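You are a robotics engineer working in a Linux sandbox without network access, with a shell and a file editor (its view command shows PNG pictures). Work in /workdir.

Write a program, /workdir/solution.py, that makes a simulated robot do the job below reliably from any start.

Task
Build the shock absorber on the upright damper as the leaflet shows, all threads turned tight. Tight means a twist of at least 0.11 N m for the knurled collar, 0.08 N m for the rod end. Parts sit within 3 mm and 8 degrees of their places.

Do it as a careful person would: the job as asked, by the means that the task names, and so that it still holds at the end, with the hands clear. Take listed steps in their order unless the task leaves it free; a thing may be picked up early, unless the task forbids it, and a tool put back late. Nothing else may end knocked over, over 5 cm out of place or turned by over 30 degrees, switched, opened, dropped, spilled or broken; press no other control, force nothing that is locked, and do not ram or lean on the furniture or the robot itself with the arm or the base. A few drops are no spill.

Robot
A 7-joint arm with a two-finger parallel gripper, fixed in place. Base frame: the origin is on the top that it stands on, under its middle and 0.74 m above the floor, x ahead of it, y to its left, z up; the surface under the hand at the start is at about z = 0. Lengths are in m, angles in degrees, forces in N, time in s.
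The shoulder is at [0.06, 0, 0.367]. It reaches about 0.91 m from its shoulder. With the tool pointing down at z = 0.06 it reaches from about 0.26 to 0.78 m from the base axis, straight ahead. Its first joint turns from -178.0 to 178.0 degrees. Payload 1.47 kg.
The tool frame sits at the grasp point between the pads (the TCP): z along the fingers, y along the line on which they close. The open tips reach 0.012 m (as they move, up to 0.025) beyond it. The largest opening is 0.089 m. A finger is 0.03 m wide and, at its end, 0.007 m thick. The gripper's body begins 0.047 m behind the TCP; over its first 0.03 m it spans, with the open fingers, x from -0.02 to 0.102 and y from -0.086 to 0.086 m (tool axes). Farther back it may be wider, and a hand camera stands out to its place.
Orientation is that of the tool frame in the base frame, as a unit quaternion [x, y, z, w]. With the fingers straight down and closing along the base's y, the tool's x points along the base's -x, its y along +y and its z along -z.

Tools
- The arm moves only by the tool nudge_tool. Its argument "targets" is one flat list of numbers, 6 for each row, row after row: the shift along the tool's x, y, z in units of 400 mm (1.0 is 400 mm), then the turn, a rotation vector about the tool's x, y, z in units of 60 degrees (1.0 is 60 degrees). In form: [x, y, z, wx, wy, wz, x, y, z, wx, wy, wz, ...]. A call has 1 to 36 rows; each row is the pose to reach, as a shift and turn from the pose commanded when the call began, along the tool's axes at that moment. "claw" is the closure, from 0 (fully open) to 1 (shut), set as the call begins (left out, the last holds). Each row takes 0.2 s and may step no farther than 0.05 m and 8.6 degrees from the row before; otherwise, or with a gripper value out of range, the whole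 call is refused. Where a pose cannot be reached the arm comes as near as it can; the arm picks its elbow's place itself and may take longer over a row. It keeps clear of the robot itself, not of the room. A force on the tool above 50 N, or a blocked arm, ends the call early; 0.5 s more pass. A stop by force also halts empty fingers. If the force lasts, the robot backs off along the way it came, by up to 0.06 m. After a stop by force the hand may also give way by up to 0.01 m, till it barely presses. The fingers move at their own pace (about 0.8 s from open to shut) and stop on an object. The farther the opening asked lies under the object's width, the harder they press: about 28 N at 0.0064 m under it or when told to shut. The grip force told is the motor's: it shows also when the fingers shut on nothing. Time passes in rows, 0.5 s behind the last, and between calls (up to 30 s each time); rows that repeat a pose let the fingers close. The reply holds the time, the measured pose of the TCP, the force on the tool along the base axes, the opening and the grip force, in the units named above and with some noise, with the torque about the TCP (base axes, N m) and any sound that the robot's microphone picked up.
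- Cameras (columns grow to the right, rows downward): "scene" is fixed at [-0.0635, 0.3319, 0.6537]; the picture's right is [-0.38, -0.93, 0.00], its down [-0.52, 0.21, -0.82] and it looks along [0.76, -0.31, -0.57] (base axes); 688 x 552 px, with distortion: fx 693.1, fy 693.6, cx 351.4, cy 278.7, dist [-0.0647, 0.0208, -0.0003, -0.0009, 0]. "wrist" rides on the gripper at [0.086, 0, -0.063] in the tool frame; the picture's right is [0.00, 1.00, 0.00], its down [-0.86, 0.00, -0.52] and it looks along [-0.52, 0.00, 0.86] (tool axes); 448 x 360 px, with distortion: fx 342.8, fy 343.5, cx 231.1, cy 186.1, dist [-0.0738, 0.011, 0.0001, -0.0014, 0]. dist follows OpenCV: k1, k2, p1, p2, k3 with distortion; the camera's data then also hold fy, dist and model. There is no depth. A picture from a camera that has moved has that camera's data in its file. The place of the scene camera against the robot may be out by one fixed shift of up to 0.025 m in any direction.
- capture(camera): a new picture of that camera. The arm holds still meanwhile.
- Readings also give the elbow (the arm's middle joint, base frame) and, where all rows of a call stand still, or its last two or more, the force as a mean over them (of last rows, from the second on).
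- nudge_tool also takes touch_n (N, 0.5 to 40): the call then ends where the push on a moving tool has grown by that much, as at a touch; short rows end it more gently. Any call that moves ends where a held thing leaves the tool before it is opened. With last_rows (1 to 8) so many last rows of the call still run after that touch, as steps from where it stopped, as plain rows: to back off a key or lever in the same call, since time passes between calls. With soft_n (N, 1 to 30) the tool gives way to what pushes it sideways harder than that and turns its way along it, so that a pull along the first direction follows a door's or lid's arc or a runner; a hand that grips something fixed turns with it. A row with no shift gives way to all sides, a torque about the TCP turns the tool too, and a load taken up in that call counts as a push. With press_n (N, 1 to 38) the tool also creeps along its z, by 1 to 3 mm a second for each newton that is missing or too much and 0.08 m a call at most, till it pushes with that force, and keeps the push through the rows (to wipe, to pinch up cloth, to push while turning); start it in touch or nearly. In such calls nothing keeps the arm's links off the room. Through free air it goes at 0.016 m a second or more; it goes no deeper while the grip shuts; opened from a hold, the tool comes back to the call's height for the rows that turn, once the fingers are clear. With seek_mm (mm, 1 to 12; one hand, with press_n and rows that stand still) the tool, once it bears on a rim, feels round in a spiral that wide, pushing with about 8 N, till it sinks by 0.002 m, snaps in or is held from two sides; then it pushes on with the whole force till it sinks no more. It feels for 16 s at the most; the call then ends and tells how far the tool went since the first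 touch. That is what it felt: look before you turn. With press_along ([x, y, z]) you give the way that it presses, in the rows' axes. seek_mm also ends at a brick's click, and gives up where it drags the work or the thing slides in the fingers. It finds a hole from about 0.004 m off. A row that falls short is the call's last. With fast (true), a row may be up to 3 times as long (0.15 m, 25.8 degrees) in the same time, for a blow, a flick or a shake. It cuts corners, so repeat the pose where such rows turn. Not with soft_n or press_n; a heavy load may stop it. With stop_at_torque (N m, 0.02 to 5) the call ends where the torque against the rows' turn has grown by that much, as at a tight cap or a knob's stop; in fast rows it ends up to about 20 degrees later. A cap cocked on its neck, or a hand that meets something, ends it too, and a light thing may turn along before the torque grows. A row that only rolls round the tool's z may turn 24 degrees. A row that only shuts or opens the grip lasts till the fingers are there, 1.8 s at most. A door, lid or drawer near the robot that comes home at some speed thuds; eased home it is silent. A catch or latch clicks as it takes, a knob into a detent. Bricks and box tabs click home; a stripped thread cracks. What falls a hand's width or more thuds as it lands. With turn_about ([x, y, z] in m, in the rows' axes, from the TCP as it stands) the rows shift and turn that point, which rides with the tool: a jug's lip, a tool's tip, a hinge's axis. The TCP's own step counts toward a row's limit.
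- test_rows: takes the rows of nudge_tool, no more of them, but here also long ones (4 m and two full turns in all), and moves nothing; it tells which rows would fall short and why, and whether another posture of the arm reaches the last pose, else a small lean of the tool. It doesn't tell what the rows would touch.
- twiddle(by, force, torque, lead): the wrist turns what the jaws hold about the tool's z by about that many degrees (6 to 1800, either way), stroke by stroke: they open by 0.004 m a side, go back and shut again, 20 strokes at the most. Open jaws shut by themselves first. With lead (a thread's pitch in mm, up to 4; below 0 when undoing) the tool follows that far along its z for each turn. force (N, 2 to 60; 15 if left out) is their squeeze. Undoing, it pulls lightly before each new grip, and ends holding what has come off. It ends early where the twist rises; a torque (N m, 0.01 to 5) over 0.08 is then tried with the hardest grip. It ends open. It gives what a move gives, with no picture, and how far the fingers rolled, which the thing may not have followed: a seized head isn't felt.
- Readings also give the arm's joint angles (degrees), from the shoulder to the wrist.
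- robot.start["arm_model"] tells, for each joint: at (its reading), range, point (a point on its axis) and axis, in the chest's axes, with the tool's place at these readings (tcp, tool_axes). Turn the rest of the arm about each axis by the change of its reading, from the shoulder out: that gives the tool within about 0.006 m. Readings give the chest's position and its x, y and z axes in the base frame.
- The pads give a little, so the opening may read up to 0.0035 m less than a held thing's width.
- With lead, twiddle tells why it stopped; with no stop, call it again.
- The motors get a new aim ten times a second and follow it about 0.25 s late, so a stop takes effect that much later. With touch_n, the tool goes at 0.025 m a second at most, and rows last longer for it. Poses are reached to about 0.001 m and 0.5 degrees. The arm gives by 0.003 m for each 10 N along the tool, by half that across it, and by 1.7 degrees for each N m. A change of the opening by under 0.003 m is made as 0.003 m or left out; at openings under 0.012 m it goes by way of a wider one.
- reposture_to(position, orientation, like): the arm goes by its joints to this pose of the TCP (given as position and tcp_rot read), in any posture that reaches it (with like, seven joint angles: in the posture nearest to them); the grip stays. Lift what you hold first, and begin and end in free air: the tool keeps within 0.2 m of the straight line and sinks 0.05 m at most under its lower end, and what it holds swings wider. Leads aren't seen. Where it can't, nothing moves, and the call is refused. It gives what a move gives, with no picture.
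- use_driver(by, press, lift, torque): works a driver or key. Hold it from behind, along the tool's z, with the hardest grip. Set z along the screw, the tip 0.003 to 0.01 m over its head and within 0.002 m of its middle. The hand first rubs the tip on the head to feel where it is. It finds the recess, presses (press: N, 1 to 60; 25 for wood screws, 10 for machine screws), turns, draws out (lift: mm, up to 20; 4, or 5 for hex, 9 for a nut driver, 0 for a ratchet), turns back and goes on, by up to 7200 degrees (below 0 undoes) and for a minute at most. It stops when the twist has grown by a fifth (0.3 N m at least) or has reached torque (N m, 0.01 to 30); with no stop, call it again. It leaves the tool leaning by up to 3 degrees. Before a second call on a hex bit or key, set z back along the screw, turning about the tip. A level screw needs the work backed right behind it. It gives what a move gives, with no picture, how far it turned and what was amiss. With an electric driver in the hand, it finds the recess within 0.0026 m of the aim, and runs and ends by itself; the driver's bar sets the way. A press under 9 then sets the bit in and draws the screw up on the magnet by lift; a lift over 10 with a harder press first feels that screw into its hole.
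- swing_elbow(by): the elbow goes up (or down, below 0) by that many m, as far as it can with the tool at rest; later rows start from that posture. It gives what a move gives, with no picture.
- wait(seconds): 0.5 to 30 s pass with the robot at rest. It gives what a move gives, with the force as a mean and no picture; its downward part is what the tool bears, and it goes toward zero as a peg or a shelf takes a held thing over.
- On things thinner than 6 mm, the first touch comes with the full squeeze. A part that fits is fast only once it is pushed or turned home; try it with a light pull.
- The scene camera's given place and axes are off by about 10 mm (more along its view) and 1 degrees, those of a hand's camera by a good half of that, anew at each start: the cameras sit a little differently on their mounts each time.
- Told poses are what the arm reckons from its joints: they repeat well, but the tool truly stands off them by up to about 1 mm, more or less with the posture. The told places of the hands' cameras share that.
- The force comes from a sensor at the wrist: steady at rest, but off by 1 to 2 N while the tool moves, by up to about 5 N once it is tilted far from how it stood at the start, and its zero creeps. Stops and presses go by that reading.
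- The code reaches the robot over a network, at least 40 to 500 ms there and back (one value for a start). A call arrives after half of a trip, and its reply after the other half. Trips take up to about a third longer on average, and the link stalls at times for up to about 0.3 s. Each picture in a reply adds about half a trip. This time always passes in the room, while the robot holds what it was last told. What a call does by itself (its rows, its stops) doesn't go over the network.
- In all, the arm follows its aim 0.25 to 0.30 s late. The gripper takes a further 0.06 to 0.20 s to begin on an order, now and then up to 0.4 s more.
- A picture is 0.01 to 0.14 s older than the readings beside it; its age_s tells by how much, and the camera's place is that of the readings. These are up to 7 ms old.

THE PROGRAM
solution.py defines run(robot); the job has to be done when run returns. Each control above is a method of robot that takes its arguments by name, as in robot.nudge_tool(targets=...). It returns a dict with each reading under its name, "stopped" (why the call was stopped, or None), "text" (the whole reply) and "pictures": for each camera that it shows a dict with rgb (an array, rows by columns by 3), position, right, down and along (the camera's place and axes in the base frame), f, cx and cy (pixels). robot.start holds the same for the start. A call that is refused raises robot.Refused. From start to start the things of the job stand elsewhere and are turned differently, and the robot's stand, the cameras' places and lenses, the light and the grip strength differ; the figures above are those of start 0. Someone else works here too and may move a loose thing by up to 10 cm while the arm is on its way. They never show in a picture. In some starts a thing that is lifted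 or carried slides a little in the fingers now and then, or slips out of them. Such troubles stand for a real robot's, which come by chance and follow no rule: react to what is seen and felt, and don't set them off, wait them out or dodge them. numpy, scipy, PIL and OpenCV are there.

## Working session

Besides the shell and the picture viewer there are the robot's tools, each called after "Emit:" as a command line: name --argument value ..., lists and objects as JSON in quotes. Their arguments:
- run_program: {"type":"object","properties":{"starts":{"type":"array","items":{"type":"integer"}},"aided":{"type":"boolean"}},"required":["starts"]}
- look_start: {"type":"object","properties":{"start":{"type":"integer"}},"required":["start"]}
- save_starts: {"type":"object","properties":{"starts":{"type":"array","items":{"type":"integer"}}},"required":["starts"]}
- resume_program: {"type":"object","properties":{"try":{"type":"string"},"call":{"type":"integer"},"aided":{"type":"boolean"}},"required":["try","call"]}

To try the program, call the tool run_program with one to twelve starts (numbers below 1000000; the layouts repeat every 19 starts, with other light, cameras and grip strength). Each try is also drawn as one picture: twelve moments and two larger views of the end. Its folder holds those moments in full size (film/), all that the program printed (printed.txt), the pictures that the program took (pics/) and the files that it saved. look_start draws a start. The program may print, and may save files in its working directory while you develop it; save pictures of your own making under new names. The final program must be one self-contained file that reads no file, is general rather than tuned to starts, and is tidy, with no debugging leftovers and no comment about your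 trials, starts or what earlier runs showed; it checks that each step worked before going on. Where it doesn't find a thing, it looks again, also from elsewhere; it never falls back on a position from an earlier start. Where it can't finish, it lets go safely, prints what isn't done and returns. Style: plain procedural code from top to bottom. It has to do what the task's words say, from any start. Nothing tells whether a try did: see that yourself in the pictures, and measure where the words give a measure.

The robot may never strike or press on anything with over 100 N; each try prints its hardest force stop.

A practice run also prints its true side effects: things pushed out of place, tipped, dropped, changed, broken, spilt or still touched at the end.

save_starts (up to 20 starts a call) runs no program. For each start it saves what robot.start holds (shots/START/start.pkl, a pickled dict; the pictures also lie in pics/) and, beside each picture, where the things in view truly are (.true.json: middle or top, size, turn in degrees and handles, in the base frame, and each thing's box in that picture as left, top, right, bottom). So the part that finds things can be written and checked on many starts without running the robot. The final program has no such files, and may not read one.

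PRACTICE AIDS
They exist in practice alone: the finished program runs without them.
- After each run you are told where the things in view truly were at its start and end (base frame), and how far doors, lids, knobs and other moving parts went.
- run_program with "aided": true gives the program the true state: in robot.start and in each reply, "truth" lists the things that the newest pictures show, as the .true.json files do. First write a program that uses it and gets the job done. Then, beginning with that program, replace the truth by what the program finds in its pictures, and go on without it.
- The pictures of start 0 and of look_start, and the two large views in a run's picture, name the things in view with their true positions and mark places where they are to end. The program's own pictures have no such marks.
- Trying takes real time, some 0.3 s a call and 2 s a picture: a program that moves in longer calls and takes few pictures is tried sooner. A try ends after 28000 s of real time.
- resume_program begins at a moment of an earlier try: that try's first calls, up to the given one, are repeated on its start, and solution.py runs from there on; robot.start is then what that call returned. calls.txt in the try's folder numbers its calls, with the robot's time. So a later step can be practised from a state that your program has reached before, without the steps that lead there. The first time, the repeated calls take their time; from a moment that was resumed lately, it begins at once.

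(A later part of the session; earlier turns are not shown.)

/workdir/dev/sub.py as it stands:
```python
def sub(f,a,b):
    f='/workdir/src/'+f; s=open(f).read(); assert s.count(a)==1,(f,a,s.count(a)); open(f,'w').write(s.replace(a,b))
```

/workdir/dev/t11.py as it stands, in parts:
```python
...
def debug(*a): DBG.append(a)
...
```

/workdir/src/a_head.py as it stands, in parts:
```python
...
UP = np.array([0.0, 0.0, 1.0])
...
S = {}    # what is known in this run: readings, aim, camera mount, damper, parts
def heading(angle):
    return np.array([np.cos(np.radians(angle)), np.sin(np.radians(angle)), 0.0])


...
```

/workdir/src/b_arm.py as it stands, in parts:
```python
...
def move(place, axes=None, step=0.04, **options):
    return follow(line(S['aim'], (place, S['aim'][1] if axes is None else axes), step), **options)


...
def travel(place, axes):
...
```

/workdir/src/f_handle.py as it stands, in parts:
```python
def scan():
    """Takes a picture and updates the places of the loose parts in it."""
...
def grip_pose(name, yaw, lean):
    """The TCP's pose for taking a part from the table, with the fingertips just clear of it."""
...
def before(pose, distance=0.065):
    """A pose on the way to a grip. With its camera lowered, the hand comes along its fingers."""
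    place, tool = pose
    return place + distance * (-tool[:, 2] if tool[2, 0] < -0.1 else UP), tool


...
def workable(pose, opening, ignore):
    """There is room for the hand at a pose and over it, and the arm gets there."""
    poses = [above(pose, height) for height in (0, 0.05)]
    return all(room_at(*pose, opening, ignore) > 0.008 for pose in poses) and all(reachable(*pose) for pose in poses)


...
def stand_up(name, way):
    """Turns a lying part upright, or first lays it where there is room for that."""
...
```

```bash
cd /workdir && cat src/f_handle.py src/g_build.py src/z_run.py
```

```text
def scan():
    """Takes a picture and updates the places of the loose parts in it."""
    loose = [name for name in PARTS if name not in S['fitted'] and name != S['held']]
    view = look()
    found = spot_parts(view, loose)
    for name, (misfit, pose, share) in found.items():
        known = S['places'].get(name)
        if known is None or share > 0.85 or np.linalg.norm(known[0] - pose[0]) > 0.01:
            S['places'][name] = pose
    debug('scan', {n: (np.round(m[1][0] * 1000, 1).tolist(), round(m[1][1][2, 2], 1), round(m[0] * 1000, 1), round(m[2], 1)) for n, m in found.items()})
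    return view, found


def overviews(spots):
    """Moves the camera over the table, to spots given as (along, in front of) the damper."""
    for along, front in spots:
        target = S['damper'] + turn(UP, S['leaflet'][1] if 'leaflet' in S else S['along']) @ [along, front, 0]
        target += (np.clip(radius(target), 0.22, 0.75) - radius(target)) * heading(azimuth(target))
        pose = viewpoint(target, 0.44)
        if pose is not None:
            travel(*pose)
            yield


def survey():
    views = [look() for _ in overviews([(0.2, 0), (0, 0), (-0.2, 0)])]
    S['leaflet'] = find_leaflet(views)
    best = {}
    for view in views:
        for name, match in spot_parts(view, PARTS).items():
            if name not in best or match[0] < best[name][0]:
                best[name] = match
    S['places'] = {name: match[1] for name, match in best.items()}
    debug('survey', {n: (np.round(m[1][0] * 1000, 1).tolist(), round(m[1][1][2, 2], 1), round(m[0] * 1000, 1), round(m[2], 1)) for n, m in best.items()})


def search(name):
    """Looks for a part from above, first round its last place and then all over the table."""
    last = S['places'].pop(name, (S['damper'], None))[0]
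    near = turn(UP, S['leaflet'][1]).T @ (last - S['damper'])
    jaws(0.089)
    for _ in overviews([near[:2], (0, .1), (.2, .05), (-.2, .05), (-.1, -.05), (.1, -.05), (.35, -.05), (.3, .15)]):
        if name in scan()[1]:
            return True
    return False


# ---------------------------------------------------------------- handling the parts

def upright(name):
    return S['places'][name][1][2, 2] > 0.9


def grip_width(name, tool):
    """The part's size between the jaws."""
    return PARTS[name]['width'] if upright(name) else np.ptp(outline(name, *S['places'][name]) @ tool[:, 1])


def grip_pose(name, yaw, lean):
    """The TCP's pose for taking a part from the table, with the fingertips just clear of it."""
    middle, axes = S['places'][name]
    tool = hand(yaw, lean)
    if upright(name):
        offset = np.interp(abs(lean), [20, 45], [0.007, 0.0135]) * np.sign(lean)
        height = PARTS[name]['tips'] + (0.0155 - abs(offset)) * abs(np.sin(np.radians(lean)))
        return np.r_[middle[:2], height] - tool @ [offset, 0, 0.025], tool
    if name == 'rod end' and abs(axes[:, 2] @ tool[:, 1]) < 0.5:
        middle = middle + (EYE_HEIGHT - length(name) / 2) * axes[:, 2]
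    height = max(0.0015, middle[2] - 0.008) + 0.0155 * abs(np.sin(np.radians(lean)))
    return np.r_[middle[:2], height] - tool @ [0, 0, 0.025], tool


def above(pose, height=0.065):
    return pose[0] + height * UP, pose[1]


def before(pose, distance=0.065):
    """A pose on the way to a grip. With its camera lowered, the hand comes along its fingers."""
    place, tool = pose
    return place + distance * (-tool[:, 2] if tool[2, 0] < -0.1 else UP), tool


def plan_grip(name, leans, skews=(0,)):
    """The roomiest of the ways to take a part that the arm can reach: (yaw, lean, opening), or None."""
    middle, axes = S['places'][name]
    yaws = azimuth(middle) + np.arange(-140, 141, 10)
    if not upright(name):
        yaws = bearing(axes[:, 2]) + np.add.outer([0, 180, 90, 270], skews).ravel()
    elif name == 'rod end':
        yaws = bearing(axes[:, 0]) + np.array([0, 180])
    options = []
    for yaw, lean, slack in itertools.product(yaws, leans, (0.016, 0.008)):
        pose = grip_pose(name, yaw, lean)
        opening = grip_width(name, pose[1]) + slack
        room = min(room_at(*before(pose, distance), opening, [name]) for distance in (0, 0.03, 0.065))
        if room > 0.0015:
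            cost = (abs(lean) / 4000 + abs(wrap(yaw - azimuth(middle))) / 30000 - slack / 2 - min(room, 0.012)
                    + 0.02 * abs(axes[:, 2] @ pose[1][:, 1]))
            options.append((cost, yaw, lean, opening))
    for _, yaw, lean, opening in sorted(options):
        pose = grip_pose(name, yaw, lean)
        if reachable(*pose) and reachable(*before(pose)) and reachable(*above(before(pose), 0.1)):
            return yaw, lean, opening
    return None


def inspect(name):
    """Brings the hand over a part and measures it there; gives the way to take it, or None."""
    for _ in range(8):
        if name not in S['places'] and not search(name):
            break
        expected = S['places'][name]
        way = (plan_grip(name, [0]) or plan_grip(name, [-10, 10, -20, 20]) or plan_grip(name, [-30, 30, -40, 40])
               or plan_grip(name, [0, -20, 20, -40, 40], SKEWS))
        debug('way', name, way)
        if way is None:
            if not search(name):
                break
            continue
        travel(*before(grip_pose(name, *way[:2])))
        jaws(max(way[2], 0.05) if room_at(*S['aim'], max(way[2], 0.05)) > 0.005 else way[2])
        if name not in scan()[1]:
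            search(name)
            continue
        middle, axes = S['places'][name]
        again = plan_grip(name, [way[1]]) or plan_grip(name, [way[1]], SKEWS)
        if again and np.linalg.norm(middle - expected[0]) < 0.012 and abs(axes[2, 2] - expected[1][2, 2]) < 0.5:
            return again
    raise Trouble('the %s was not found within reach' % name)


def take(name, pose, opening):
    """Closes on a part that has just been measured and lifts it; False if it isn't in the jaws."""
    jaws(opening)
    travel(*before(pose, 0.05))
    move(*before(pose, 0.02))
    if not move(*pose, step=0.004, touch_n=4):
        if S['at'][2] > pose[0][2] + 0.002:
            move(*before(pose))
            return False
        move(pose[0] + 0.001 * UP, pose[1])
    width = grip_width(name, pose[1])
    jaws(width - 0.009)
    if abs(S['width'] - width) > 0.0035:
        jaws(opening)
        move(*before(pose))
        return False
    middle, axes = S['places'].pop(name)
    S['hold'] = S['axes'].T @ (middle - S['at']) * [1, 0, 1], S['axes'].T @ axes
    S['held'], S['gripped'] = name, S['width']
    S['grasp'] = look(), S['hold']
    move(*before(pose))
    return True


def check_hold():
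    """Looks at the held part and notes how far it has slid along the fingers since it was taken."""
    first, (middle, axes) = S['grasp']
    slide = spot_slide(first, look(), S['held'], (middle, axes))
    S['hold'] = middle + [0, 0, slide], axes
    debug("! slide" if abs(slide) > 0.0008 else "slide", S["held"], round(slide * 1000, 1))
    return slide


def let_go():
    """Opens the jaws, and notes the part as standing on the table under them."""
    name, (middle, axes) = S['held'], S['hold']
    middle, top = S['at'] + S['axes'] @ middle, S['axes'] @ axes
    if top[2, 2] > 0.7:
        S['places'][name] = resting(name, 0, middle, bearing(top[:, 0]) - 90)
    else:
        S['places'][name] = resting(name, 90, middle, bearing(top[:, 2]))
    S['held'] = None
    jaws(S['gripped'] + 0.014)


def carrying(place, tool):
    """The TCP's pose that puts the lowest point of the held part at a place, under its middle."""
    body = outline(S['held'], *S['hold']) @ tool.T
    return place - np.r_[(tool @ S['hold'][0])[:2], body[:, 2].min()], tool


def set_down(place, tool):
    pose = carrying(place, tool)
    travel(*above(pose, 0.055))
    move(*above(pose, 0.015))
    move(*above(pose, -0.008), step=0.0015, touch_n=2)
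    let_go()
    rise(0.06)


def free_spots(name):
    """Bare places for a part, in front of the damper and well within reach, the roomiest first."""
    spots = [S['damper'] + turn(UP, S['leaflet'][1]) @ [along, front, 0]
             for along in np.arange(-.21, .22, .03) for front in (0, .03, .06, .09, .12, .15)]
    rooms = [(min(clearance(spot[None], [name]), 0.1), spot) for spot in spots if 0.36 < radius(spot) < 0.58]
    rooms.sort(key=lambda item: 0.1 * np.linalg.norm(item[1] - S['damper']) - item[0])
    return [spot for room, spot in rooms if room > 0.035]


def workable(pose, opening, ignore):
    """There is room for the hand at a pose and over it, and the arm gets there."""
    poses = [above(pose, height) for height in (0, 0.05)]
    return all(room_at(*pose, opening, ignore) > 0.008 for pose in poses) and all(reachable(*pose) for pose in poses)


def tipping(name, middle, yaw):
    """The hand's pose for taking a lying part from behind, its lower end pointing to yaw."""
    tool = hand(yaw, -TIPPING_LEAN)
    corner = np.r_[middle[:2], 0.0012] - min(0.0075, length(name) / 4) * heading(yaw)
    return corner - tool @ [-0.015, 0, 0.025], tool


def standing_place(name, lean):
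    """A bare spot, and the hand's axes, for standing a part down with the hand at the given lean."""
    for spot, side in itertools.product(free_spots(name), (0, 30, -30, 60, -60, 90, -90, 120, -120)):
        yaw = azimuth(spot) + side
        tool = hand(yaw, lean)
        pose = spot + (0.6 * length(name) + 0.005) * UP - 0.02 * tool[:, 2], tool
        retakes = [(spot + 0.035 * UP, hand(yaw + quarter)) for quarter in (-90, 90)]
        if workable(pose, 0.05, [name]) and any(workable(retake, 0.05, [name]) for retake in retakes):
            return spot, tool
    raise Trouble('there is no room to put the %s down' % name)


def stand_up(name, way):
    """Turns a lying part upright, or first lays it where there is room for that."""
    middle, axes = S['places'][name]
    lower = bearing(-axes[:, 2])
    opening = np.ptp(outline(name, middle, axes) @ heading(lower + 90)) + 0.016
    for flip in (0,) if name in ('rod end', 'spring cup') else (0, 180):
        pose = tipping(name, middle, lower + flip)
        if workable(pose, opening, [name]):
            S['places'][name] = middle, turn(UP, flip) @ axes
            if take(name, pose, opening):
                set_down(*standing_place(name, np.degrees(np.arccos(axes[2, 2])) - TIPPING_LEAN))
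                S['stood'] = name == 'rod end'
            return
    for spot, side in itertools.product(free_spots(name), (0, 30, -30, 60, -60, 90, -90, 120, -120)):
        yaw = azimuth(spot) + side
        tool = turn(UP, yaw - lower) @ hand(*way[:2])
        if (all(workable(tipping(name, spot, yaw + error), opening + 0.006, [name]) for error in (-10, 10))
                and workable((spot + 0.002 * UP - 0.025 * tool[:, 2], tool), way[2], [name])):
            if take(name, grip_pose(name, *way[:2]), way[2]):
                set_down(spot, tool)
            return
    raise Trouble('there is no room to stand the %s up' % name)


def fetch(name):
    """Ends with the part held upright in a hand that points straight down."""
    for _ in range(10):
        way = inspect(name)
        if not upright(name):
            stand_up(name, way)
        elif take(name, grip_pose(name, *way[:2]), way[2]):
            if way[1] == 0:
                return
            set_down(*standing_place(name, way[1]))
    raise Trouble('the %s could not be picked up' % name)


# ---------------------------------------------------------------- building

def held_height():
    """The height of the held part's lowest point."""
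    return (S['at'] + outline(S['held'], *S['hold']) @ S['axes'].T)[:, 2].min()


def touch_down(spot, tool, lowest):
    """Lowers the hand at a spot till it touches something; False if it gets all the way down."""
    return not move(np.r_[spot[:2], lowest], tool, step=0.004, touch_n=3)


def lower(name, place, tool):
    """Feeds the held part down the rod by touch; True once it is seated or the hand can go no lower."""
    seat, idle = PARTS[name]['seat'], S['force']
    lowest = max(place[2] - held_height() + seat - 0.005, ROD_TIP - 0.041)
    spot, probes, tip = place, [-0.0025, 0.0025, 0, -0.0045, 0.0045], -1
    if name == 'rod end':    # it sinks only 2 mm, so its rim first feels how high the rod's tip is
        move(place + 0.0045 * tool[:, 1])
        touch_down(S['aim'][0], tool, lowest)
        tip = S['at'][2]
        debug('depth', name, round(held_height(), 4))
        rise(0.005)
        move(np.r_[place[:2], S['aim'][0][2]])
    for _ in range(16):
        touched = touch_down(spot, tool, lowest)
        touch = S['at']
        debug('depth', name, round(held_height(), 4), np.round(tool.T @ (touch - place) * 1000, 1)[:2], touched)
        if name == 'rod end':
            tip = max(tip, touch[2])
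            if not touched or touch[2] < tip - 0.0014:
                return touched and touch[2] > tip - 0.0035
        else:
            if touched and seat + 0.002 < held_height() < seat + 0.007:
                check_hold()
            if touch[2] < lowest + 0.001 or held_height() < seat + 0.002:
                return held_height() < ROD_TIP - 0.01
        follow([(touch - 0.0025 * UP, tool)] * 3)
        push = (S['force'] - idle) * [1, 1, 0]
        debug('push', np.round(tool.T @ (S['force'] - idle), 1), round(held_height(), 4))
        if held_height() > ROD_TIP - 0.0008 and np.linalg.norm(push) < 1.5:
            if not probes:
                return False
            rise(0.006)
            spot = place + probes.pop(0) * tool[:, 0]
            move(np.r_[spot[:2], S['aim'][0][2]])
        else:
            spot = touch + push * (0.00015 + 0.0005 / max(np.linalg.norm(push), 1))
            move(np.r_[spot[:2], S['at'][2] + 0.0005])
    return False


def catch_thread():
    """Starts the rod end's thread. It will be tight where it has caught, so that has to be at once."""
    place, idle, tool = S['at'], S['force'][2], S['aim'][1]
    pressed, turned = place - 0.0015 * UP, turn(UP, -CATCH) @ tool
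    follow([(pressed, tool)] * 3)
    move(pressed, turned)
    follow([(place + 0.002 * UP, turned)] * 3)
    debug('catch', S['force'][2] - idle)
    if S['force'][2] > idle - 2.5:
        return False
    move(place, turned)
    idle = twist()
    follow([(place, turn(UP, -back) @ tool) for back in range(CATCH, 0, -2)], stop_at_torque=0.15)
    debug('! back', round(twist() - idle, 2), round(wrap(yaw_lean(S['axes'])[0] - outward()), 1))
    return twist() > idle - 0.08 or not move(place + 0.005 * UP, step=0.001, touch_n=6)


def put_on(name):
    """Puts the held part over the rod and lets it go there, or else sets it down again and gives False."""
    tool = hand(outward())
    over = S['damper'] + (ROD_TIP + 0.014) * UP
    travel(*carrying(over, tool))
    for _ in range(3 if name == 'rod end' else 1):
        if abs(check_hold()) > 0.0045:
            break
        top = carrying(over, tool)
        settle(*top, within=0.0007)
        if lower(name, *top) and (name != 'rod end' or catch_thread()):
            S['held'] = None
            if name != 'rod end':
                jaws(S['gripped'] + 0.014)
            return True
        move(np.r_[S['aim'][0][:2], top[0][2]])
        move(*top)
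    debug('! again', name)
    set_down(*standing_place(name, 0))
    return False


def press_home(name):
    """Presses on a part's top with the fingertips; False if the part is not on the damper."""
    tool, top = hand(outward()), PARTS[name]['seat'] + length(name) + finger_length(0)
    move(np.r_[S['damper'][:2], max(top + 0.014, S['at'][2] + length(name) - PARTS[name]['tips'] + 0.004)], tool)
    jaws(PARTS[name]['gap'])
    for force in (4, 10, 16):
        move(S['damper'] + (top - 0.003) * UP, tool, step=0.003, touch_n=force)
        debug('! top', name[:2] + name[-1], round((S['at'][2] - top) * 1000, 1))
        excess = S['at'][2] - top
        rise(0.003)
        if excess < 0.002:
            break
    move(S['damper'] + 0.19 * UP)
    if excess > 0.002:
        raise Trouble('the %s does not go down to its seat' % name)
    return excess > -0.0022


def twist():
    """The torque with which the damper resists a clockwise turn."""
    return S['torque'][2] + np.cross(S['at'] - S['damper'], S['force'])[2]


def screw(name, pose_at, yaw, span, lead, travel_down, tight, enough):
    """Turns a part clockwise, in strokes between the yaws of span, till enough(twist, yaw) holds.

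    Gives the last yaw once the twist that ends with the grip was at least tight, or None."""
    sunk, width = 0.0, PARTS[name]['width']

    def sweep(by, step, **options):
        feed, count = lead / 360 * (S['opening'] < width), int(abs(by) / step) + 1
        return follow([pose_at(yaw + share * by, min(sunk - share * by * feed, travel_down))
                       for share in np.arange(1, count + 1) / count], **options)

    idle = twist()
    while sunk < travel_down + 1.5 * lead:
        jaws(width - 0.009)
        if abs(S['width'] - width) > 0.0035:
            break
        creep = 0
        while yaw > span[1] - (20 if creep else -0.5) and not (creep and enough(twist() - idle, yaw)):
            by = -2 if creep else span[1] - yaw
            if not sweep(by, 4.5, **({} if creep else dict(stop_at_torque=0.65 * tight))):
                by, creep = wrap(yaw_lean(S['axes'])[0] - yaw - by / 2) + by / 2, 4
            yaw, sunk = yaw + by, sunk - by * lead / 360
            creep = max(creep - 1, int(twist() - idle > 0.65 * tight))
            debug('twist', round(twist() - idle, 3), 'turned', round(sunk / lead * 360), 'yaw', round(yaw - outward()))
        held, done = twist(), creep and enough(twist() - idle, yaw)
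        jaws(width + (0.024 if name == 'rod end' else 0.012))
        if done and held - twist() >= tight:
            debug('tight', name, held - twist(), sunk / lead * 360, yaw - outward())
            return yaw
        if not done:
            sweep(span[0] - yaw, 20 if name == 'rod end' else 8)
            yaw = span[0]
        idle = twist()
        sunk += 0.02 * lead * bool(done)
    return None


def tighten_collar():
    """Turns the collar with the hand leaning clear of the rod; False if the collar is not there."""
    name, lean, pad = 'knurled collar', 22, np.array([-0.005, 0, 0.016])
    middle = S['damper'] + (PARTS[name]['seat'] + length(name) / 2) * UP

    def pose_at(yaw, sunk):
        return middle - sunk * UP - hand(yaw, lean) @ pad, hand(yaw, lean)

    for towards in S['leaflet'][1] + 90 + np.array([-45, -30, -60, -15, 0, -75, 30, 45, 60]):
        poses = [pose_at(towards + side, 0.006) for side in (-80, -60, -30, 0, 30, 60)]
        if all(room_at(*pose, 0.046, ['damper']) > 0.004 and reachable(*pose) for pose in poses):
            break
    else:
        raise Trouble('there is no room to turn the collar')
    jaws(0.05)
    move(S['damper'] + 0.19 * UP)
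    start = pose_at(towards + 60, 0)
    travel(*above(start, 0.12))
    move(*above(start, 0.04))
    move(*start, step=0.004, touch_n=5)
    jaws(PARTS[name]['width'] - 0.009)
    there = abs(S['width'] - PARTS[name]['width']) < 0.0035
    jaws(0.046)
    if there and screw(name, pose_at, towards + 60, (towards + 60, towards - 60), 0.0015, 0.006, 0.15,
                       lambda torque, yaw: torque > 0.22) is None:
        raise Trouble('the collar does not come tight')
    rise(0.14)
    return there


def tighten_rod_end():
    start, wanted = S['at'], outward()
    yaw = wanted + wrap(yaw_lean(S['aim'][1])[0] - wanted)
    yaw = screw('rod end', lambda yaw, sunk: (start - sunk * UP, hand(yaw)), yaw,
                (wanted + 90, wanted - 90), 0.0008, 0.0048, 0.105,
                lambda torque, yaw: torque > 0.2 or torque > 0.125 and -30 < yaw - wanted < -3)
    if yaw is None:
        raise Trouble('the rod end does not come tight')
    rise(0.07)
    if abs(yaw - wanted) > 8:
        print('The rod end is tight, but its eye is turned by %.0f degrees.' % (yaw - wanted))


def fit(name):
    """Fetches a part and fits it; begins again when it slips out or does not go on."""
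    for _ in range(8):
        try:
            raise_elbow()
            fetch(name)
            if not put_on(name):
                continue
        except Slipped:
            debug('! slipped', name, np.round(S['at'] * 1000))
            let_go()
            rise(max(0.17 - S['at'][2], 0.02))
            S['robot'].wait(seconds=2)
            if name == 'rod end' or np.linalg.norm((S['at'] - S['damper'])[:2]) > 0.02:
                continue
        if name == 'rod end':
            return tighten_rod_end()
        if tighten_collar() if name == 'knurled collar' else press_home(name):
            S['places'].pop(name, None)
            return
    raise Trouble('the %s could not be put on' % name)


def begin(robot):
    start = robot.start
    camera = view_of(start['pictures']['wrist'])
    S.clear()
    note(start)
    model = {key: np.array(start['arm_model'][key], float) for key in ('at', 'point', 'axis', 'tcp', 'tool_axes')}
    chest = np.array(start['chest position'], float)
    S.update(robot=robot, model=model, chest=chest, shoulder=chest + model['point'][1],
             aim=(S['at'], S['axes']), opening=S['width'], mount=np.zeros(6), places={}, held=None, fitted=[], stood=False,
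             lens=S['axes'].T @ (camera['origin'] - S['at']), gaze=S['axes'].T @ camera['axes'][:, 2])


def withdraw():
    """Puts down what is still held and lifts the hand clear."""
    try:
        if S['held']:
            rise(max(ROD_TIP + 0.02 - held_height(), 0))
            set_down(*standing_place(S['held'], yaw_lean(S['axes'])[1]))
    except (Trouble, Slipped, S['robot'].Refused):
        pass
    S['held'] = None
    jaws(S['width'] + 0.014)
    rise(max(0.22 - S['at'][2], 0))


def run(robot):
    begin(robot)
    try:
        calibrate(*find_damper())
        survey()
        for name in PARTS:
            fit(name)
            S['fitted'].append(name)
        print('The shock absorber is built.')
    except (Trouble, robot.Refused) as trouble:
        withdraw()
        print('Stopped, because %s. Not done: %s.' % (trouble, ', '.join(list(PARTS)[len(S['fitted']):])))
```

```bash
cd /workdir && cat dev/wrap.py dev/sub.py dev/sum.py dev/build.sh dev/xbuild.sh && cat dev/x3.py && cat dev/t13.py | head -50 && cat dev/lib.py
```

```text
import pickle, sys, time, traceback
np.set_printoptions(precision=4, suppress=True, linewidth=220)
DEV = dict(n=0, truth={}, t=0, calls=0)


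def log(*a):
    with open('log.txt', 'a') as f:
        print(*a, file=f)


def debug(*a):
    log('  #', *a)


class Logged:
    def __init__(self, robot):
        self.r, self.start, self.Refused = robot, robot.start, robot.Refused
        self.take(robot.start)

    def take(self, reply):
        t = reply.get('truth')
        t = t['things'] if isinstance(t, dict) else t
        DEV['now'] = {x['name']: x for x in t or []}
        DEV['truth'].update(DEV['now'])

    def who(self):
        names = [f.name + ':' + str(f.lineno) if k == 0 else f.name for k, f in enumerate(traceback.extract_stack()[::-1][2:]) if f.name not in ('<module>', 'run', 'real_run')]
        return '<'.join(n for n in [x.split(':')[0] for x in names[:5]] if n not in ('follow', 'main', '_run', 'call', '_run_code', '_run_module_as_main'))

    def capture(self, camera):
        reply = self.r.capture(camera=camera)
        DEV['calls'] += 1
        self.take(reply)
        pic = dict(reply['pictures'][camera])
        name = '%03d' % DEV['n']
        DEV['n'] += 1
        cv2.imwrite(name + '.png', pic.pop('rgb')[:, :, ::-1])
        keep = {k: v for k, v in S.items() if k != 'robot'}
        pickle.dump(dict(pic=pic, S=keep, truth=DEV['now'], camera=camera, who=self.who(), call=DEV['calls']), open(name + '.pkl', 'wb'))
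        extra = ''
        held = S.get('held')
        if held and held in DEV['now']:
            t = DEV['now'][held]
            extra = 'TRUE in hand %s tilt %s yaw %s' % (np.round(S['axes'].T @ (np.array(t['centre']) - S['at']) * 1000, 1), t['tilt'], t['yaw'])
        log('c%d' % DEV['calls'], 'PIC', name, camera, self.who(), extra)
        return reply

    def __getattr__(self, name):
        def call(**kw):
            reply = getattr(self.r, name)(**kw)
            DEV['calls'] += 1
            R = Rotation.from_quat(reply['tcp_rot']).as_matrix()
            opts = {k: (round(v, 3) if isinstance(v, float) else v) for k, v in kw.items() if k not in ('targets', 'position', 'orientation', 'like', 'turn_about')}
            log('c%d t%.0f' % (DEV['calls'], reply['time']), name[:3], len(kw.get('targets', [])) // 6, self.who(), opts or '', 'p', np.round(np.array(reply['position']) * 1000, 1), 'yl %.1f %.1f' % yaw_lean(R),
                  'e', np.round((np.array(reply['position']) - S['aim'][0]) * 1000, 1), 'F', reply['ft_force'], 'T', reply['torque'], 'w', reply['grip_width'], 'j', np.round(reply['joint angles']).astype(int),
                  ('STOP ' + reply['stopped'][:250]) if reply['stopped'] else '', ('SOUND ' + str(reply['sound'])) if reply.get('sound') else '')
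            return reply
        return call


real_run = run


def run(robot):
    real_run(Logged(robot))
def sub(f,a,b):
    f='/workdir/src/'+f; s=open(f).read(); assert s.count(a)==1,(f,a,s.count(a)); open(f,'w').write(s.replace(a,b))
# compact summary of run logs: python dev/sum.py runs/NNN_*
import sys,re,numpy as np
for d in sorted(sys.argv[1:],key=lambda d:int(d.split('start')[1])):
    L=open(d+'/log.txt').read().split('\n')
    pr=open(d+'/printed.txt').read().strip().split('\n')[-1][:150]
    t=[l for l in L if re.match(r'c\d+ t',l)][-1].split()[:2]
    print('==',d.split('/')[-1],*t,pr)
    out=[];ref=None
    for l in L:
        m=re.search(r'PIC (\d+) wrist (\S+) TRUE in hand \[(.*)\] tilt (\S+)',l)
        if m:
            v=np.array(m[3].split(),float)
            if 'take' in m[2]: ref=v
            elif ref is not None and (np.linalg.norm(v-ref)>1.5 or float(m[4])>2 and 'put_on' in m[2]): out.append('SLIDE@%s %s tilt %s'%(m[1],np.round(v-ref,1),m[4]))
        if l.startswith('  # tight') or l.startswith('  # !'): out.append(re.sub(r'(\d\.\d{3})\d+',r'\1',l[4:])[:130])
        if 'SOUND' in l: out.append(l.split()[0]+' '+l.split()[4]+' '+l[l.index('SOUND'):][:60])
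        if 'STOP' in l and not re.search('put_on|sweep|set_down|lower|press_home',l): out.append(' '.join(l.split()[:5])+' '+l[l.index('STOP'):][:70])
    D=[re.search(r'depth (\D+) ([\d.]+)',l) for l in L if '# depth' in l]
    print('   ',' '.join(('' if i and D[i-1][1]==m[1] else m[1][:2]+m[1][-1]+':')+'%.1f'%(float(m[2])*1000) for i,m in enumerate(D)))
    if out: print('   ',' | '.join(o.replace('! top ','').replace('tight knurled collar','C').replace('tight rod end','R') for o in out))
cd /workdir
if [ "$1" = final ]; then cat src/*.py | grep -v '^ *debug(' > solution.py; else cat src/*.py dev/wrap.py > solution.py; fi
python -m py_compile solution.py
# sh dev/xbuild.sh dev/x1.py : experiment build; the file defines PKL and experiment()
cd /workdir
cat src/*.py dev/wrap.py $1 > solution.py
cat >> solution.py <<'F'


def run(robot):
    S.clear(); S.update(pickle.load(open('/workdir/runs/' + PKL + '.pkl', 'rb'))['S']); S['robot'] = Logged(robot)
    experiment()
F
python -m py_compile solution.py


def run(robot):
    robot = Logged(robot)
    begin(robot)
    calibrate(*find_damper())
    survey()
    for name in list(PARTS)[:6]:
        fetch(name)
        p = S['aim'][0]
        goal = carrying(S['damper'] + (ROD_TIP + 0.014) * UP, hand(outward()))
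        poses = route(*goal)
        k = max(1, int(len(poses) * 0.55))
        follow(poses[:k])
        S['held'] = None
        z = S['at'].copy()
        follow(poses[k:k + 4] or [S['aim']], claw=1 - (S['gripped'] + 0.008) / 0.089)
        S['opening'] = S['gripped'] + 0.008
        robot.wait(seconds=3)
        S['places'][name] = resting(name, 0, z, 0)
        rise(0.05)
        search(name)
        t = DEV['truth'][name]
        print(name, np.round(z, 3), t['centre'], t['tilt'], name in S['places'] and (np.round(S['places'][name][0], 3), round(S['places'][name][1][2, 2], 1)))
exec(open('dev/lib.py').read())
ims=[]
for d in sorted(glob.glob('runs/03[057]_*')):
    for f in sorted(glob.glob(d+'/*.pkl'))[30:]:
        p=pickle.load(open(f,'rb')); s=p['S']; t=p['truth'].get('rod end')
        if 'inspect' in p['who'] and 'search' not in p['who'] and t and t['tilt']<5 and len(s['fitted'])==6:
            v=load(f[:-4]); prior=S['places']['rod end'][0]; m=spot_parts(v,['rod end']).get('rod end'); c=np.array(t['centre'])
            e=v['tool'].T@(m[1][0]-c)*1000
            print(d[5:],np.round(e[:2],1),'prior',np.round(v['tool'].T@(prior-c)*1000,1)[:2],'misfit %.1f'%(m[0]*1000),'yaw',round(wrap(2*(bearing(m[1][1][:,0])-t['yaw']))/2))
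            if abs(e[0])>1.1 and len(ims)<7:
                q=project(v,c).astype(int); im=cv2.resize(v['raw'][q[1]-40:q[1]+40,q[0]-30:q[0]+30,::-1],None,fx=4,fy=4,interpolation=cv2.INTER_CUBIC)
                im=np.clip(im*1.8,0,255).astype(np.uint8)
                cv2.polylines(im,[cv2.convexHull(((project(v,outline('rod end',*m[1]))-q+[30,40]+.5)*4).astype(np.int32))],True,(0,255,0),1); ims.append(im)
cv2.imwrite('w/m.png',np.hstack(ims))
import glob,pickle,json,sys,os
for f in sorted(glob.glob('/workdir/src/*.py')): exec(compile(open(f).read(),f,'exec'))
np.set_printoptions(precision=4,suppress=True,linewidth=170)
def things(i):
    d={}
    for j in range(i%19,59,19):
        for c in ['scene','wrist']:
            for t in json.load(open(f'/workdir/shots/{j}/pics/000_{c}.true.json'))['things']: d.setdefault(t['name'],t)
    return d
def debug(*a): print('  #',*a)
def load(f):
    d=pickle.load(open(f+'.pkl','rb')); pic=d['pic']; pic['rgb']=cv2.imread(f+'.png')[:,:,::-1]
    S.clear(); S.update(fitted=[],stood=True); S.update(d['S'])
    v=view_of(pic)
    if d['camera']=='wrist': v.update(fix=S['mount'],at=S['at'],tool=S['axes'],opening=S['width'])
    v['truth']=d['truth']; v['who']=d['who']; v['raw']=pic['rgb']
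    return v
```

```bash
cd /workdir && grep -n -B9 -A3 "# catch" runs/037_start23/log.txt | cut -c1-230 | sed 's/ j \[.*\]//' | head -40; for d in runs/03[57]_*; do grep -h "# catch" $d/log.txt | cut -c1-16 | tr '\n' ' '; done
```

```text
394-  # depth rod end 0.1299 [-0.9 -0.3] True
395-c324 t644 nud 3 lower<put_on<fit  p [ 243.3 -271.5  166.1] yl -44.7 0.2 e [-0.1 -0.1  1.4] F [-0.5, 1.6, 4.1] T [-0.01, 0.1, 0.01] w 0.01  
396-  # push [-1.3 -0.1 -3.9] 0.1289
397-c325 t645 nud 1 move<lower<put_on<fit  p [ 243.1 -271.5  166.1] yl -44.7 -0.0 e [ 0.2 -0.6 -0.5] F [2.9, 0.0, 0.1] T [-0.04, 0.06, -0.02] w 0.01  
398-c326 t646 nud 2 move<touch_down<lower<put_on {'touch_n': 3} p [ 243.2 -271.5  166.1] yl -44.7 0.1 e [ 0.3 -0.6  6.2] F [1.2, -0.1, 0.1] T [-0.04, 0.08, -0.01] w 0.01 STOP stopped in row 2: the f
399-  # depth rod end 0.1289 [-1.  -0.1] True
400-c327 t648 nud 3 catch_thread<put_on<fit  p [ 243.2 -271.5  166.1] yl -44.8 0.2 e [0.  0.  1.5] F [0.3, 1.3, 3.3] T [-0.02, 0.11, -0.03] w 0.01  
401-c328 t649 nud 3 move<catch_thread<put_on<fit  p [ 243.5 -271.4  166. ] yl -61.8 0.3 e [0.3 0.1 1.4] F [0.4, 1.4, 3.4] T [-0.05, 0.12, 0.0] w 0.01  
402-c329 t650 nud 3 catch_thread<put_on<fit  p [ 243.5 -271.3  166. ] yl -61.8 0.2 e [ 0.3  0.2 -2.1] F [1.8, -2.1, -5.0] T [-0.17, 0.08, 0.0] w 0.01  
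403:  # catch -5.1
404-c330 t652 nud 1 move<catch_thread<put_on<fit  p [ 243.5 -271.4  166. ] yl -61.8 0.3 e [ 0.3  0.1 -0.1] F [2.0, 3.0, 1.5] T [-0.04, 0.07, 0.0] w 0.01  
405-c331 t654 nud 9 catch_thread<put_on<fit {'stop_at_torque': 0.15} p [ 243.2 -271.5  166.1] yl -45.7 0.1 e [0. 0. 0.] F [1.0, 0.5, 0.1] T [-0.09, 0.07, 0.0] w 0.01  
406-  # ! back 0.0 -0.9
  # catch -4.7   # catch -4.800   # catch -6.6   # catch -5.600   # catch -4.7   # catch -6.699   # catch -4.600   # catch -5.1   # catch -4.899   # catch -4.7   # catch -5.1   # catch -5.9   # catch -4.2   # catch -5.5 
```

```bash
cd /workdir && sed -n 380,394p runs/037_start23/log.txt | cut -c1-330 | sed 's/ j \[.*\] *STOP/ STOP/; s/ j \[.*\]//'
```

```text
c312 t625 nud 1 move<take<fetch<fit  p [ 390.9 -245.8   57.4] yl 52.9 0.1 e [ 0.5 -0.9 -0.6] F [0.3, 0.4, 0.2] T [-0.05, 0.04, -0.01] w 0.0268  
c313 t626 nud 5 move<take<fetch<fit {'touch_n': 4} p [ 390.7 -245.3   37.6] yl 52.9 0.1 e [ 0.3 -0.4 -0.4] F [0.3, 0.7, 0.2] T [-0.11, 0.03, 0.0] w 0.0268  
c314 t628 nud 3 jaws<take<fetch<fit {'claw': 0.983} p [ 390.8 -245.1   37.6] yl 52.9 0.1 e [ 0.4 -0.2 -0.4] F [0.2, 0.6, 0.3] T [-0.11, 0.01, -0.01] w 0.01  
c315 PIC 043 wrist look<take<fetch<fit TRUE in hand [ 1.6  0.3 22.6] tilt 0 yaw -127.0
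c316 t631 nud 2 move<take<fetch<fit  p [ 391.2 -246.2  102.6] yl 52.9 0.1 e [ 0.8 -1.3 -0.4] F [0.3, 0.7, 0.1] T [-0.11, 0.04, -0.02] w 0.01  
c317 t636 nud 17 travel<put_on<fit  p [ 244.2 -272.6  181.5] yl -44.5 0.3 e [ 0.4 -0.4 -0.1] F [0.4, 0.6, 0.2] T [-0.07, 0.05, -0.02] w 0.01  
c318 PIC 044 wrist look<check_hold<put_on<fit TRUE in hand [ 1.7  0.4 22.5] tilt 0 yaw 135.0
  # slide rod end -0.4
c319 t637 nud 1 move<lower<put_on<fit  p [ 241.2 -275.8  181.4] yl -44.5 0.3 e [ 0.5 -0.4  0.2] F [0.4, 0.7, 0.1] T [-0.11, 0.05, 0.0] w 0.01  
c320 t639 nud 6 move<touch_down<lower<put_on {'touch_n': 3} p [ 241.5 -276.   167.7] yl -44.5 0.3 e [ 0.8 -0.6  7.8] F [0.2, 0.6, 1.0] T [-0.08, 0.03, -0.01] w 0.01 STOP stopped in row 6: the force on the tool changed by as much as was asked; the commanded pose now lies on the row's line, as far a
  # depth rod end 0.1305
c321 t640 nud 1 move<rise<lower<put_on  p [ 241.4 -275.4  173. ] yl -44.5 0.3 e [0.7 0.  0.3] F [0.2, 0.7, 0.0] T [-0.1, 0.02, -0.01] w 0.01  
c322 t641 nud 1 move<lower<put_on<fit  p [ 244.6 -272.7  172.5] yl -44.5 0.3 e [ 0.8 -0.5 -0.2] F [0.4, 0.6, 0.0] T [-0.08, 0.04, -0.02] w 0.01  
c323 t643 nud 4 move<touch_down<lower<put_on {'touch_n': 3} p [ 243.4 -271.4  167.2] yl -44.7 0.9 e [-0.4  0.8  7.3] F [0.8, 0.1, 0.4] T [-0.15, 0.0, -0.01] w 0.01 STOP stopped in row 3: the force on the tool passed its limit at 50 N (the readings are from after the stop); the commanded pose is no
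  # depth rod end 0.1299 [-0.9 -0.3] True
```

```bash
cd /workdir && python - <<'E'
exec(open('dev/sub.py').read())
sub('f_handle.py','''def take(name, pose, opening):''','''def measure_across(name, yaw):
    """Sharpens a standing part's place with a picture from the side; False if it has moved."""
    middle, axes = S['places'][name]
    for quarter in (90, -90):
        pose = before(grip_pose(name, yaw + quarter, 0))
        if workable(pose, S['opening'], [name]):
            travel(*pose)
            shift = scan()[1].get(name, (0, [middle + UP]))[1][0] - middle
            debug('! across', np.round(shift @ heading(yaw) * 1000, 1))
            if np.linalg.norm(shift) > 0.005:
                return False
            S['places'][name] = middle + shift @ heading(yaw) * heading(yaw), axes
            break
    return True


def take(name, pose, opening):''')
sub('f_handle.py','''            stand_up(name, way)
        elif take(''','''            stand_up(name, way)
        elif name == 'rod end' and way[1] == 0 and not measure_across(name, way[0]):
            continue
        elif take(''')
sub('g_build.py','''            if not touched or touch[2] < tip - 0.0014:
                return''','''            if not touched or touch[2] < tip - 0.0014:
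                move(touch + 0.0003 * (S['force'] - idle) * [1, 1, 0])
                return''')
E
sh dev/build.sh
```

```text
(no output)
```

Emit:
run_program --starts '[26,27,21,28,31,32,33,34,35,36]' --aided true

```text
start 26: the program ran to its end; ended at 574 s after 314 calls; force stops 0; side effects: none; picture: runs/038_start26/film.png
truly, at the start (base frame, m): short spring middle [0.318, 0.342, 0.011], turned 7.0 degrees; spring divider middle [0.315, 0.428, 0.005], turned 163.0 degrees; bump stop middle [0.427, 0.582, 0.007], turned -169.0 degrees; long spring middle [0.395, 0.55, 0.024], turned -111.0 degrees; spring cup middle [0.475, 0.477, 0.006], turned -2.0 degrees; knurled collar middle [0.385, 0.464, 0.005], turned 47.0 degrees; rod end middle [0.455, 0.533, 0.006], turned 93.0 degrees
truly, at the end (base frame, m): short spring middle [0.413, 0.385, 0.052], turned 2.0 degrees; spring divider middle [0.414, 0.385, 0.065], turned 151.0 degrees; bump stop middle [0.414, 0.386, 0.088], turned -158.0 degrees; long spring middle [0.414, 0.385, 0.09], turned -123.0 degrees; spring cup middle [0.414, 0.385, 0.116], turned -27.0 degrees; knurled collar middle [0.414, 0.385, 0.037], turned -10.0 degrees; rod end middle [0.414, 0.385, 0.143], turned -135.0 degrees; leaflet middle [0.494, 0.247, 0.133], turned -140.0 degrees
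Stopped, because the rod end was not found within reach. Not done: rod end.

start 27: the program ran to its end; ended at 774 s after 399 calls; force stops 0; side effects: none; picture: runs/038_start27/film.png
truly, at the start (base frame, m): short spring middle [0.285, -0.197, 0.011], turned -156.0 degrees; spring divider middle [0.321, -0.112, 0.005], turned 16.0 degrees; bump stop middle [0.557, -0.506, 0.007], turned 86.0 degrees; long spring middle [0.483, -0.398, 0.024], turned 119.0 degrees; spring cup middle [0.447, -0.325, 0.006], turned -12.0 degrees; knurled collar middle [0.533, -0.294, 0.005], turned -53.0 degrees; rod end middle [0.401, -0.164, 0.006], turned 22.0 degrees; leaflet middle [0.172, -0.368, 0.133], turned 137.0 degrees
truly, at the end (base frame, m): short spring middle [0.35, -0.308, 0.052], turned -157.0 degrees; spring divider middle [0.35, -0.308, 0.065], turned -3.0 degrees; bump stop middle [0.35, -0.308, 0.088], turned 86.0 degrees; long spring middle [0.35, -0.308, 0.09], turned 117.0 degrees; spring cup middle [0.35, -0.308, 0.116], turned -17.0 degrees; knurled collar middle [0.35, -0.308, 0.037], turned -61.0 degrees; rod end middle [0.35, -0.308, 0.138], turned 134.0 degrees; leaflet middle [0.172, -0.368, 0.133], turned 137.0 degrees
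The shock absorber is built.

start 21: the program ran to its end; ended at 904 s after 442 calls; force stops 0; side effects: none; picture: runs/038_start21/film.png
truly, at the start (base frame, m): short spring middle [0.571, 0.017, 0.011], turned 80.0 degrees; spring divider middle [0.493, 0.07, 0.005], turned 119.0 degrees; bump stop middle [0.232, 0.126, 0.007], turned -116.0 degrees; long spring middle [0.309, 0.094, 0.024], turned -126.0 degrees; spring cup middle [0.736, 0.02, 0.006], turned -125.0 degrees; knurled collar middle [0.297, -0.068, 0.005], turned 161.0 degrees; rod end middle [0.468, -0.083, 0.006], turned 129.0 degrees
truly, at the end (base frame, m): short spring middle [0.415, -0.02, 0.052], turned 73.0 degrees; spring divider middle [0.415, -0.02, 0.065], turned 123.0 degrees; bump stop middle [0.415, -0.02, 0.088], turned -157.0 degrees; long spring middle [0.415, -0.02, 0.09], turned -146.0 degrees; spring cup middle [0.415, -0.02, 0.116], turned -128.0 degrees; knurled collar middle [0.415, -0.02, 0.037], turned 179.0 degrees; rod end middle [0.415, -0.02, 0.138], turned 1.0 degrees; leaflet middle [0.395, -0.224, 0.133], turned -180.0 degrees
The shock absorber is built.

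start 28: the program ran to its end; ended at 803 s after 395 calls; force stops 0; side effects: none; picture: runs/038_start28/film.png
truly, at the start (base frame, m): short spring middle [0.537, 0.54, 0.011], turned 61.0 degrees; spring divider middle [0.286, 0.506, 0.005], turned -109.0 degrees; bump stop middle [0.355, 0.556, 0.007], turned 131.0 degrees; long spring middle [0.328, 0.292, 0.024], turned -68.0 degrees; spring cup middle [0.25, 0.345, 0.006], turned -74.0 degrees; knurled collar middle [0.513, 0.447, 0.005], turned 156.0 degrees; rod end middle [0.443, 0.502, 0.006], turned 120.0 degrees; leaflet middle [0.544, 0.227, 0.133], turned -135.0 degrees
truly, at the end (base frame, m): short spring middle [0.414, 0.386, 0.052], turned 61.0 degrees; spring divider middle [0.414, 0.386, 0.065], turned -129.0 degrees; bump stop middle [0.414, 0.385, 0.088], turned 113.0 degrees; long spring middle [0.414, 0.386, 0.09], turned -70.0 degrees; spring cup middle [0.414, 0.386, 0.116], turned -93.0 degrees; knurled collar middle [0.414, 0.385, 0.037], turned 160.0 degrees; rod end middle [0.414, 0.385, 0.138], turned 45.0 degrees; leaflet middle [0.544, 0.227, 0.133], turned -135.0 degrees
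The shock absorber is built.

start 31: the program ran to its end; ended at 763 s after 380 calls; force stops 0; side effects: none; picture: runs/038_start31/film.png
truly, at the start (base frame, m): short spring middle [-0.004, -0.36, 0.011], turned -154.0 degrees; spring divider middle [0.128, -0.369, 0.005], turned -87.0 degrees; bump stop middle [0.101, -0.473, 0.007], turned 108.0 degrees; long spring middle [0.168, -0.449, 0.024], turned -106.0 degrees; spring cup middle [0.023, -0.659, 0.006], turned -130.0 degrees; knurled collar middle [0.036, -0.56, 0.005], turned -129.0 degrees; rod end middle [-0.005, -0.212, 0.006], turned -82.0 degrees; leaflet middle [-0.174, -0.445, 0.133], turned 90.0 degrees
truly, at the end (base frame, m): short spring middle [0.031, -0.465, 0.052], turned 146.0 degrees; spring divider middle [0.03, -0.465, 0.065], turned -98.0 degrees; bump stop middle [0.03, -0.465, 0.088], turned 31.0 degrees; long spring middle [0.031, -0.465, 0.09], turned -127.0 degrees; spring cup middle [0.03, -0.465, 0.116], turned -127.0 degrees; knurled collar middle [0.03, -0.465, 0.037], turned -129.0 degrees; rod end middle [0.03, -0.465, 0.138], turned 90.0 degrees; leaflet middle [-0.174, -0.445, 0.133], turned 90.0 degrees
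The shock absorber is built.

start 32: the program ran to its end; ended at 714 s after 359 calls; force stops 0; side effects: none; picture: runs/038_start32/film.png
truly, at the start (base frame, m): short spring middle [0.509, 0.407, 0.011], turned 145.0 degrees; spring divider middle [0.316, 0.334, 0.005], turned 127.0 degrees; bump stop middle [0.418, 0.385, 0.007], turned -103.0 degrees; long spring middle [0.224, 0.336, 0.024], turned 6.0 degrees; spring cup middle [0.481, 0.454, 0.006], turned -133.0 degrees; knurled collar middle [0.277, 0.261, 0.005], turned -116.0 degrees; rod end middle [0.345, 0.421, 0.006], turned -107.0 degrees
truly, at the end (base frame, m): short spring middle [0.378, 0.279, 0.052], turned 152.0 degrees; spring divider middle [0.379, 0.279, 0.065], turned 157.0 degrees; bump stop middle [0.378, 0.28, 0.088], turned -110.0 degrees; long spring middle [0.379, 0.279, 0.09], turned -13.0 degrees; spring cup middle [0.378, 0.279, 0.116], turned -135.0 degrees; knurled collar middle [0.378, 0.279, 0.037], turned -131.0 degrees; rod end middle [0.378, 0.279, 0.138], turned -135.0 degrees; leaflet middle [0.508, 0.121, 0.133], turned -135.0 degrees
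The shock absorber is built.

start 33: the program ran to its end; ended at 750 s after 380 calls; force stops 0; side effects: none; picture: runs/038_start33/film.png
truly, at the start (base frame, m): short spring middle [0.364, -0.353, 0.011], turned 107.0 degrees; spring divider middle [0.214, -0.226, 0.005], turned -49.0 degrees; bump stop middle [0.294, -0.168, 0.007], turned -19.0 degrees; long spring middle [0.376, -0.241, 0.024], turned 147.0 degrees; spring cup middle [0.298, -0.329, 0.006], turned 96.0 degrees; knurled collar middle [0.337, -0.117, 0.005], turned 22.0 degrees; rod end middle [0.479, -0.254, 0.006], turned -147.0 degrees
truly, at the end (base frame, m): short spring middle [0.315, -0.273, 0.052], turned 114.0 degrees; spring divider middle [0.315, -0.273, 0.065], turned -36.0 degrees; bump stop middle [0.315, -0.273, 0.088], turned -26.0 degrees; long spring middle [0.314, -0.273, 0.09], turned 112.0 degrees; spring cup middle [0.315, -0.273, 0.116], turned 89.0 degrees; knurled collar middle [0.315, -0.272, 0.037], turned 5.0 degrees; rod end middle [0.315, -0.272, 0.138], turned -45.0 degrees; leaflet middle [0.176, -0.41, 0.133], turned 134.0 degrees
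The shock absorber is built.

start 34: the program ran to its end; ended at 865 s after 403 calls; force stops 0; side effects: none; picture: runs/038_start34/film.png
truly, at the start (base frame, m): short spring middle [0.611, -0.468, 0.011], turned 16.0 degrees; spring divider middle [0.356, -0.254, 0.005], turned 118.0 degrees; bump stop middle [0.391, -0.181, 0.007], turned -51.0 degrees; long spring middle [0.382, -0.445, 0.024], turned -30.0 degrees; spring cup middle [0.467, -0.256, 0.006], turned -143.0 degrees; knurled collar middle [0.239, -0.247, 0.005], turned 54.0 degrees; rod end middle [0.163, -0.196, 0.006], turned -58.0 degrees
truly, at the end (base frame, m): short spring middle [0.314, -0.343, 0.052], turned 7.0 degrees; spring divider middle [0.314, -0.343, 0.065], turned 67.0 degrees; long spring middle [0.314, -0.343, 0.09], turned -21.0 degrees; spring cup middle [0.314, -0.343, 0.116], turned -155.0 degrees; knurled collar middle [0.315, -0.343, 0.037], turned 86.0 degrees; rod end middle [0.315, -0.343, 0.138], turned -45.0 degrees; leaflet middle [0.141, -0.476, 0.133], turned 139.0 degrees
The shock absorber is built.

start 35: the program ran to its end; ended at 743 s after 366 calls; force stops 0; side effects: none; picture: runs/038_start35/film.png
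truly, at the start (base frame, m): short spring middle [0.549, 0.007, 0.011], turned 93.0 degrees; spring divider middle [0.44, 0.07, 0.005], turned 37.0 degrees; bump stop middle [0.608, 0.016, 0.007], turned 126.0 degrees; long spring middle [0.392, 0.016, 0.024], turned -169.0 degrees; spring cup middle [0.616, 0.067, 0.006], turned 57.0 degrees; knurled collar middle [0.31, 0.067, 0.005], turned 4.0 degrees; rod end middle [0.429, 0.161, 0.006], turned 176.0 degrees; leaflet middle [0.366, -0.179, 0.133], turned 180.0 degrees
truly, at the end (base frame, m): short spring middle [0.465, -0.019, 0.052], turned 94.0 degrees; spring divider middle [0.465, -0.02, 0.065], turned -16.0 degrees; bump stop middle [0.465, -0.02, 0.088], turned 65.0 degrees; long spring middle [0.464, -0.02, 0.09], turned 178.0 degrees; spring cup middle [0.465, -0.02, 0.116], turned 45.0 degrees; knurled collar middle [0.465, -0.02, 0.037], turned -14.0 degrees; rod end middle [0.465, -0.02, 0.138], turned -180.0 degrees; leaflet middle [0.366, -0.179, 0.133], turned 180.0 degrees
The shock absorber is built.

start 36: the program ran to its end; ended at 847 s after 388 calls; force stops 0; side effects: none; picture: runs/038_start36/film.png
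truly, at the start (base frame, m): short spring middle [0.431, 0.414, 0.011], turned 75.0 degrees; spring divider middle [0.356, 0.241, 0.005], turned -135.0 degrees; bump stop middle [0.599, 0.316, 0.007], turned -125.0 degrees; long spring middle [0.349, 0.415, 0.024], turned -153.0 degrees; spring cup middle [0.503, 0.487, 0.006], turned 42.0 degrees; knurled collar middle [0.272, 0.226, 0.005], turned -53.0 degrees; rod end middle [0.563, 0.423, 0.006], turned 130.0 degrees; leaflet middle [0.429, 0.107, 0.133], turned -130.0 degrees
truly, at the end (base frame, m): short spring middle [0.413, 0.315, 0.052], turned 71.0 degrees; spring divider middle [0.413, 0.315, 0.065], turned -97.0 degrees; bump stop middle [0.414, 0.315, 0.088], turned -130.0 degrees; long spring middle [0.414, 0.314, 0.09], turned -162.0 degrees; spring cup middle [0.414, 0.315, 0.116], turned 40.0 degrees; knurled collar middle [0.414, 0.315, 0.037], turned -59.0 degrees; rod end middle [0.414, 0.315, 0.138], turned 46.0 degrees; leaflet middle [0.43, 0.105, 0.133], turned -130.0 degrees
The shock absorber is built.
```

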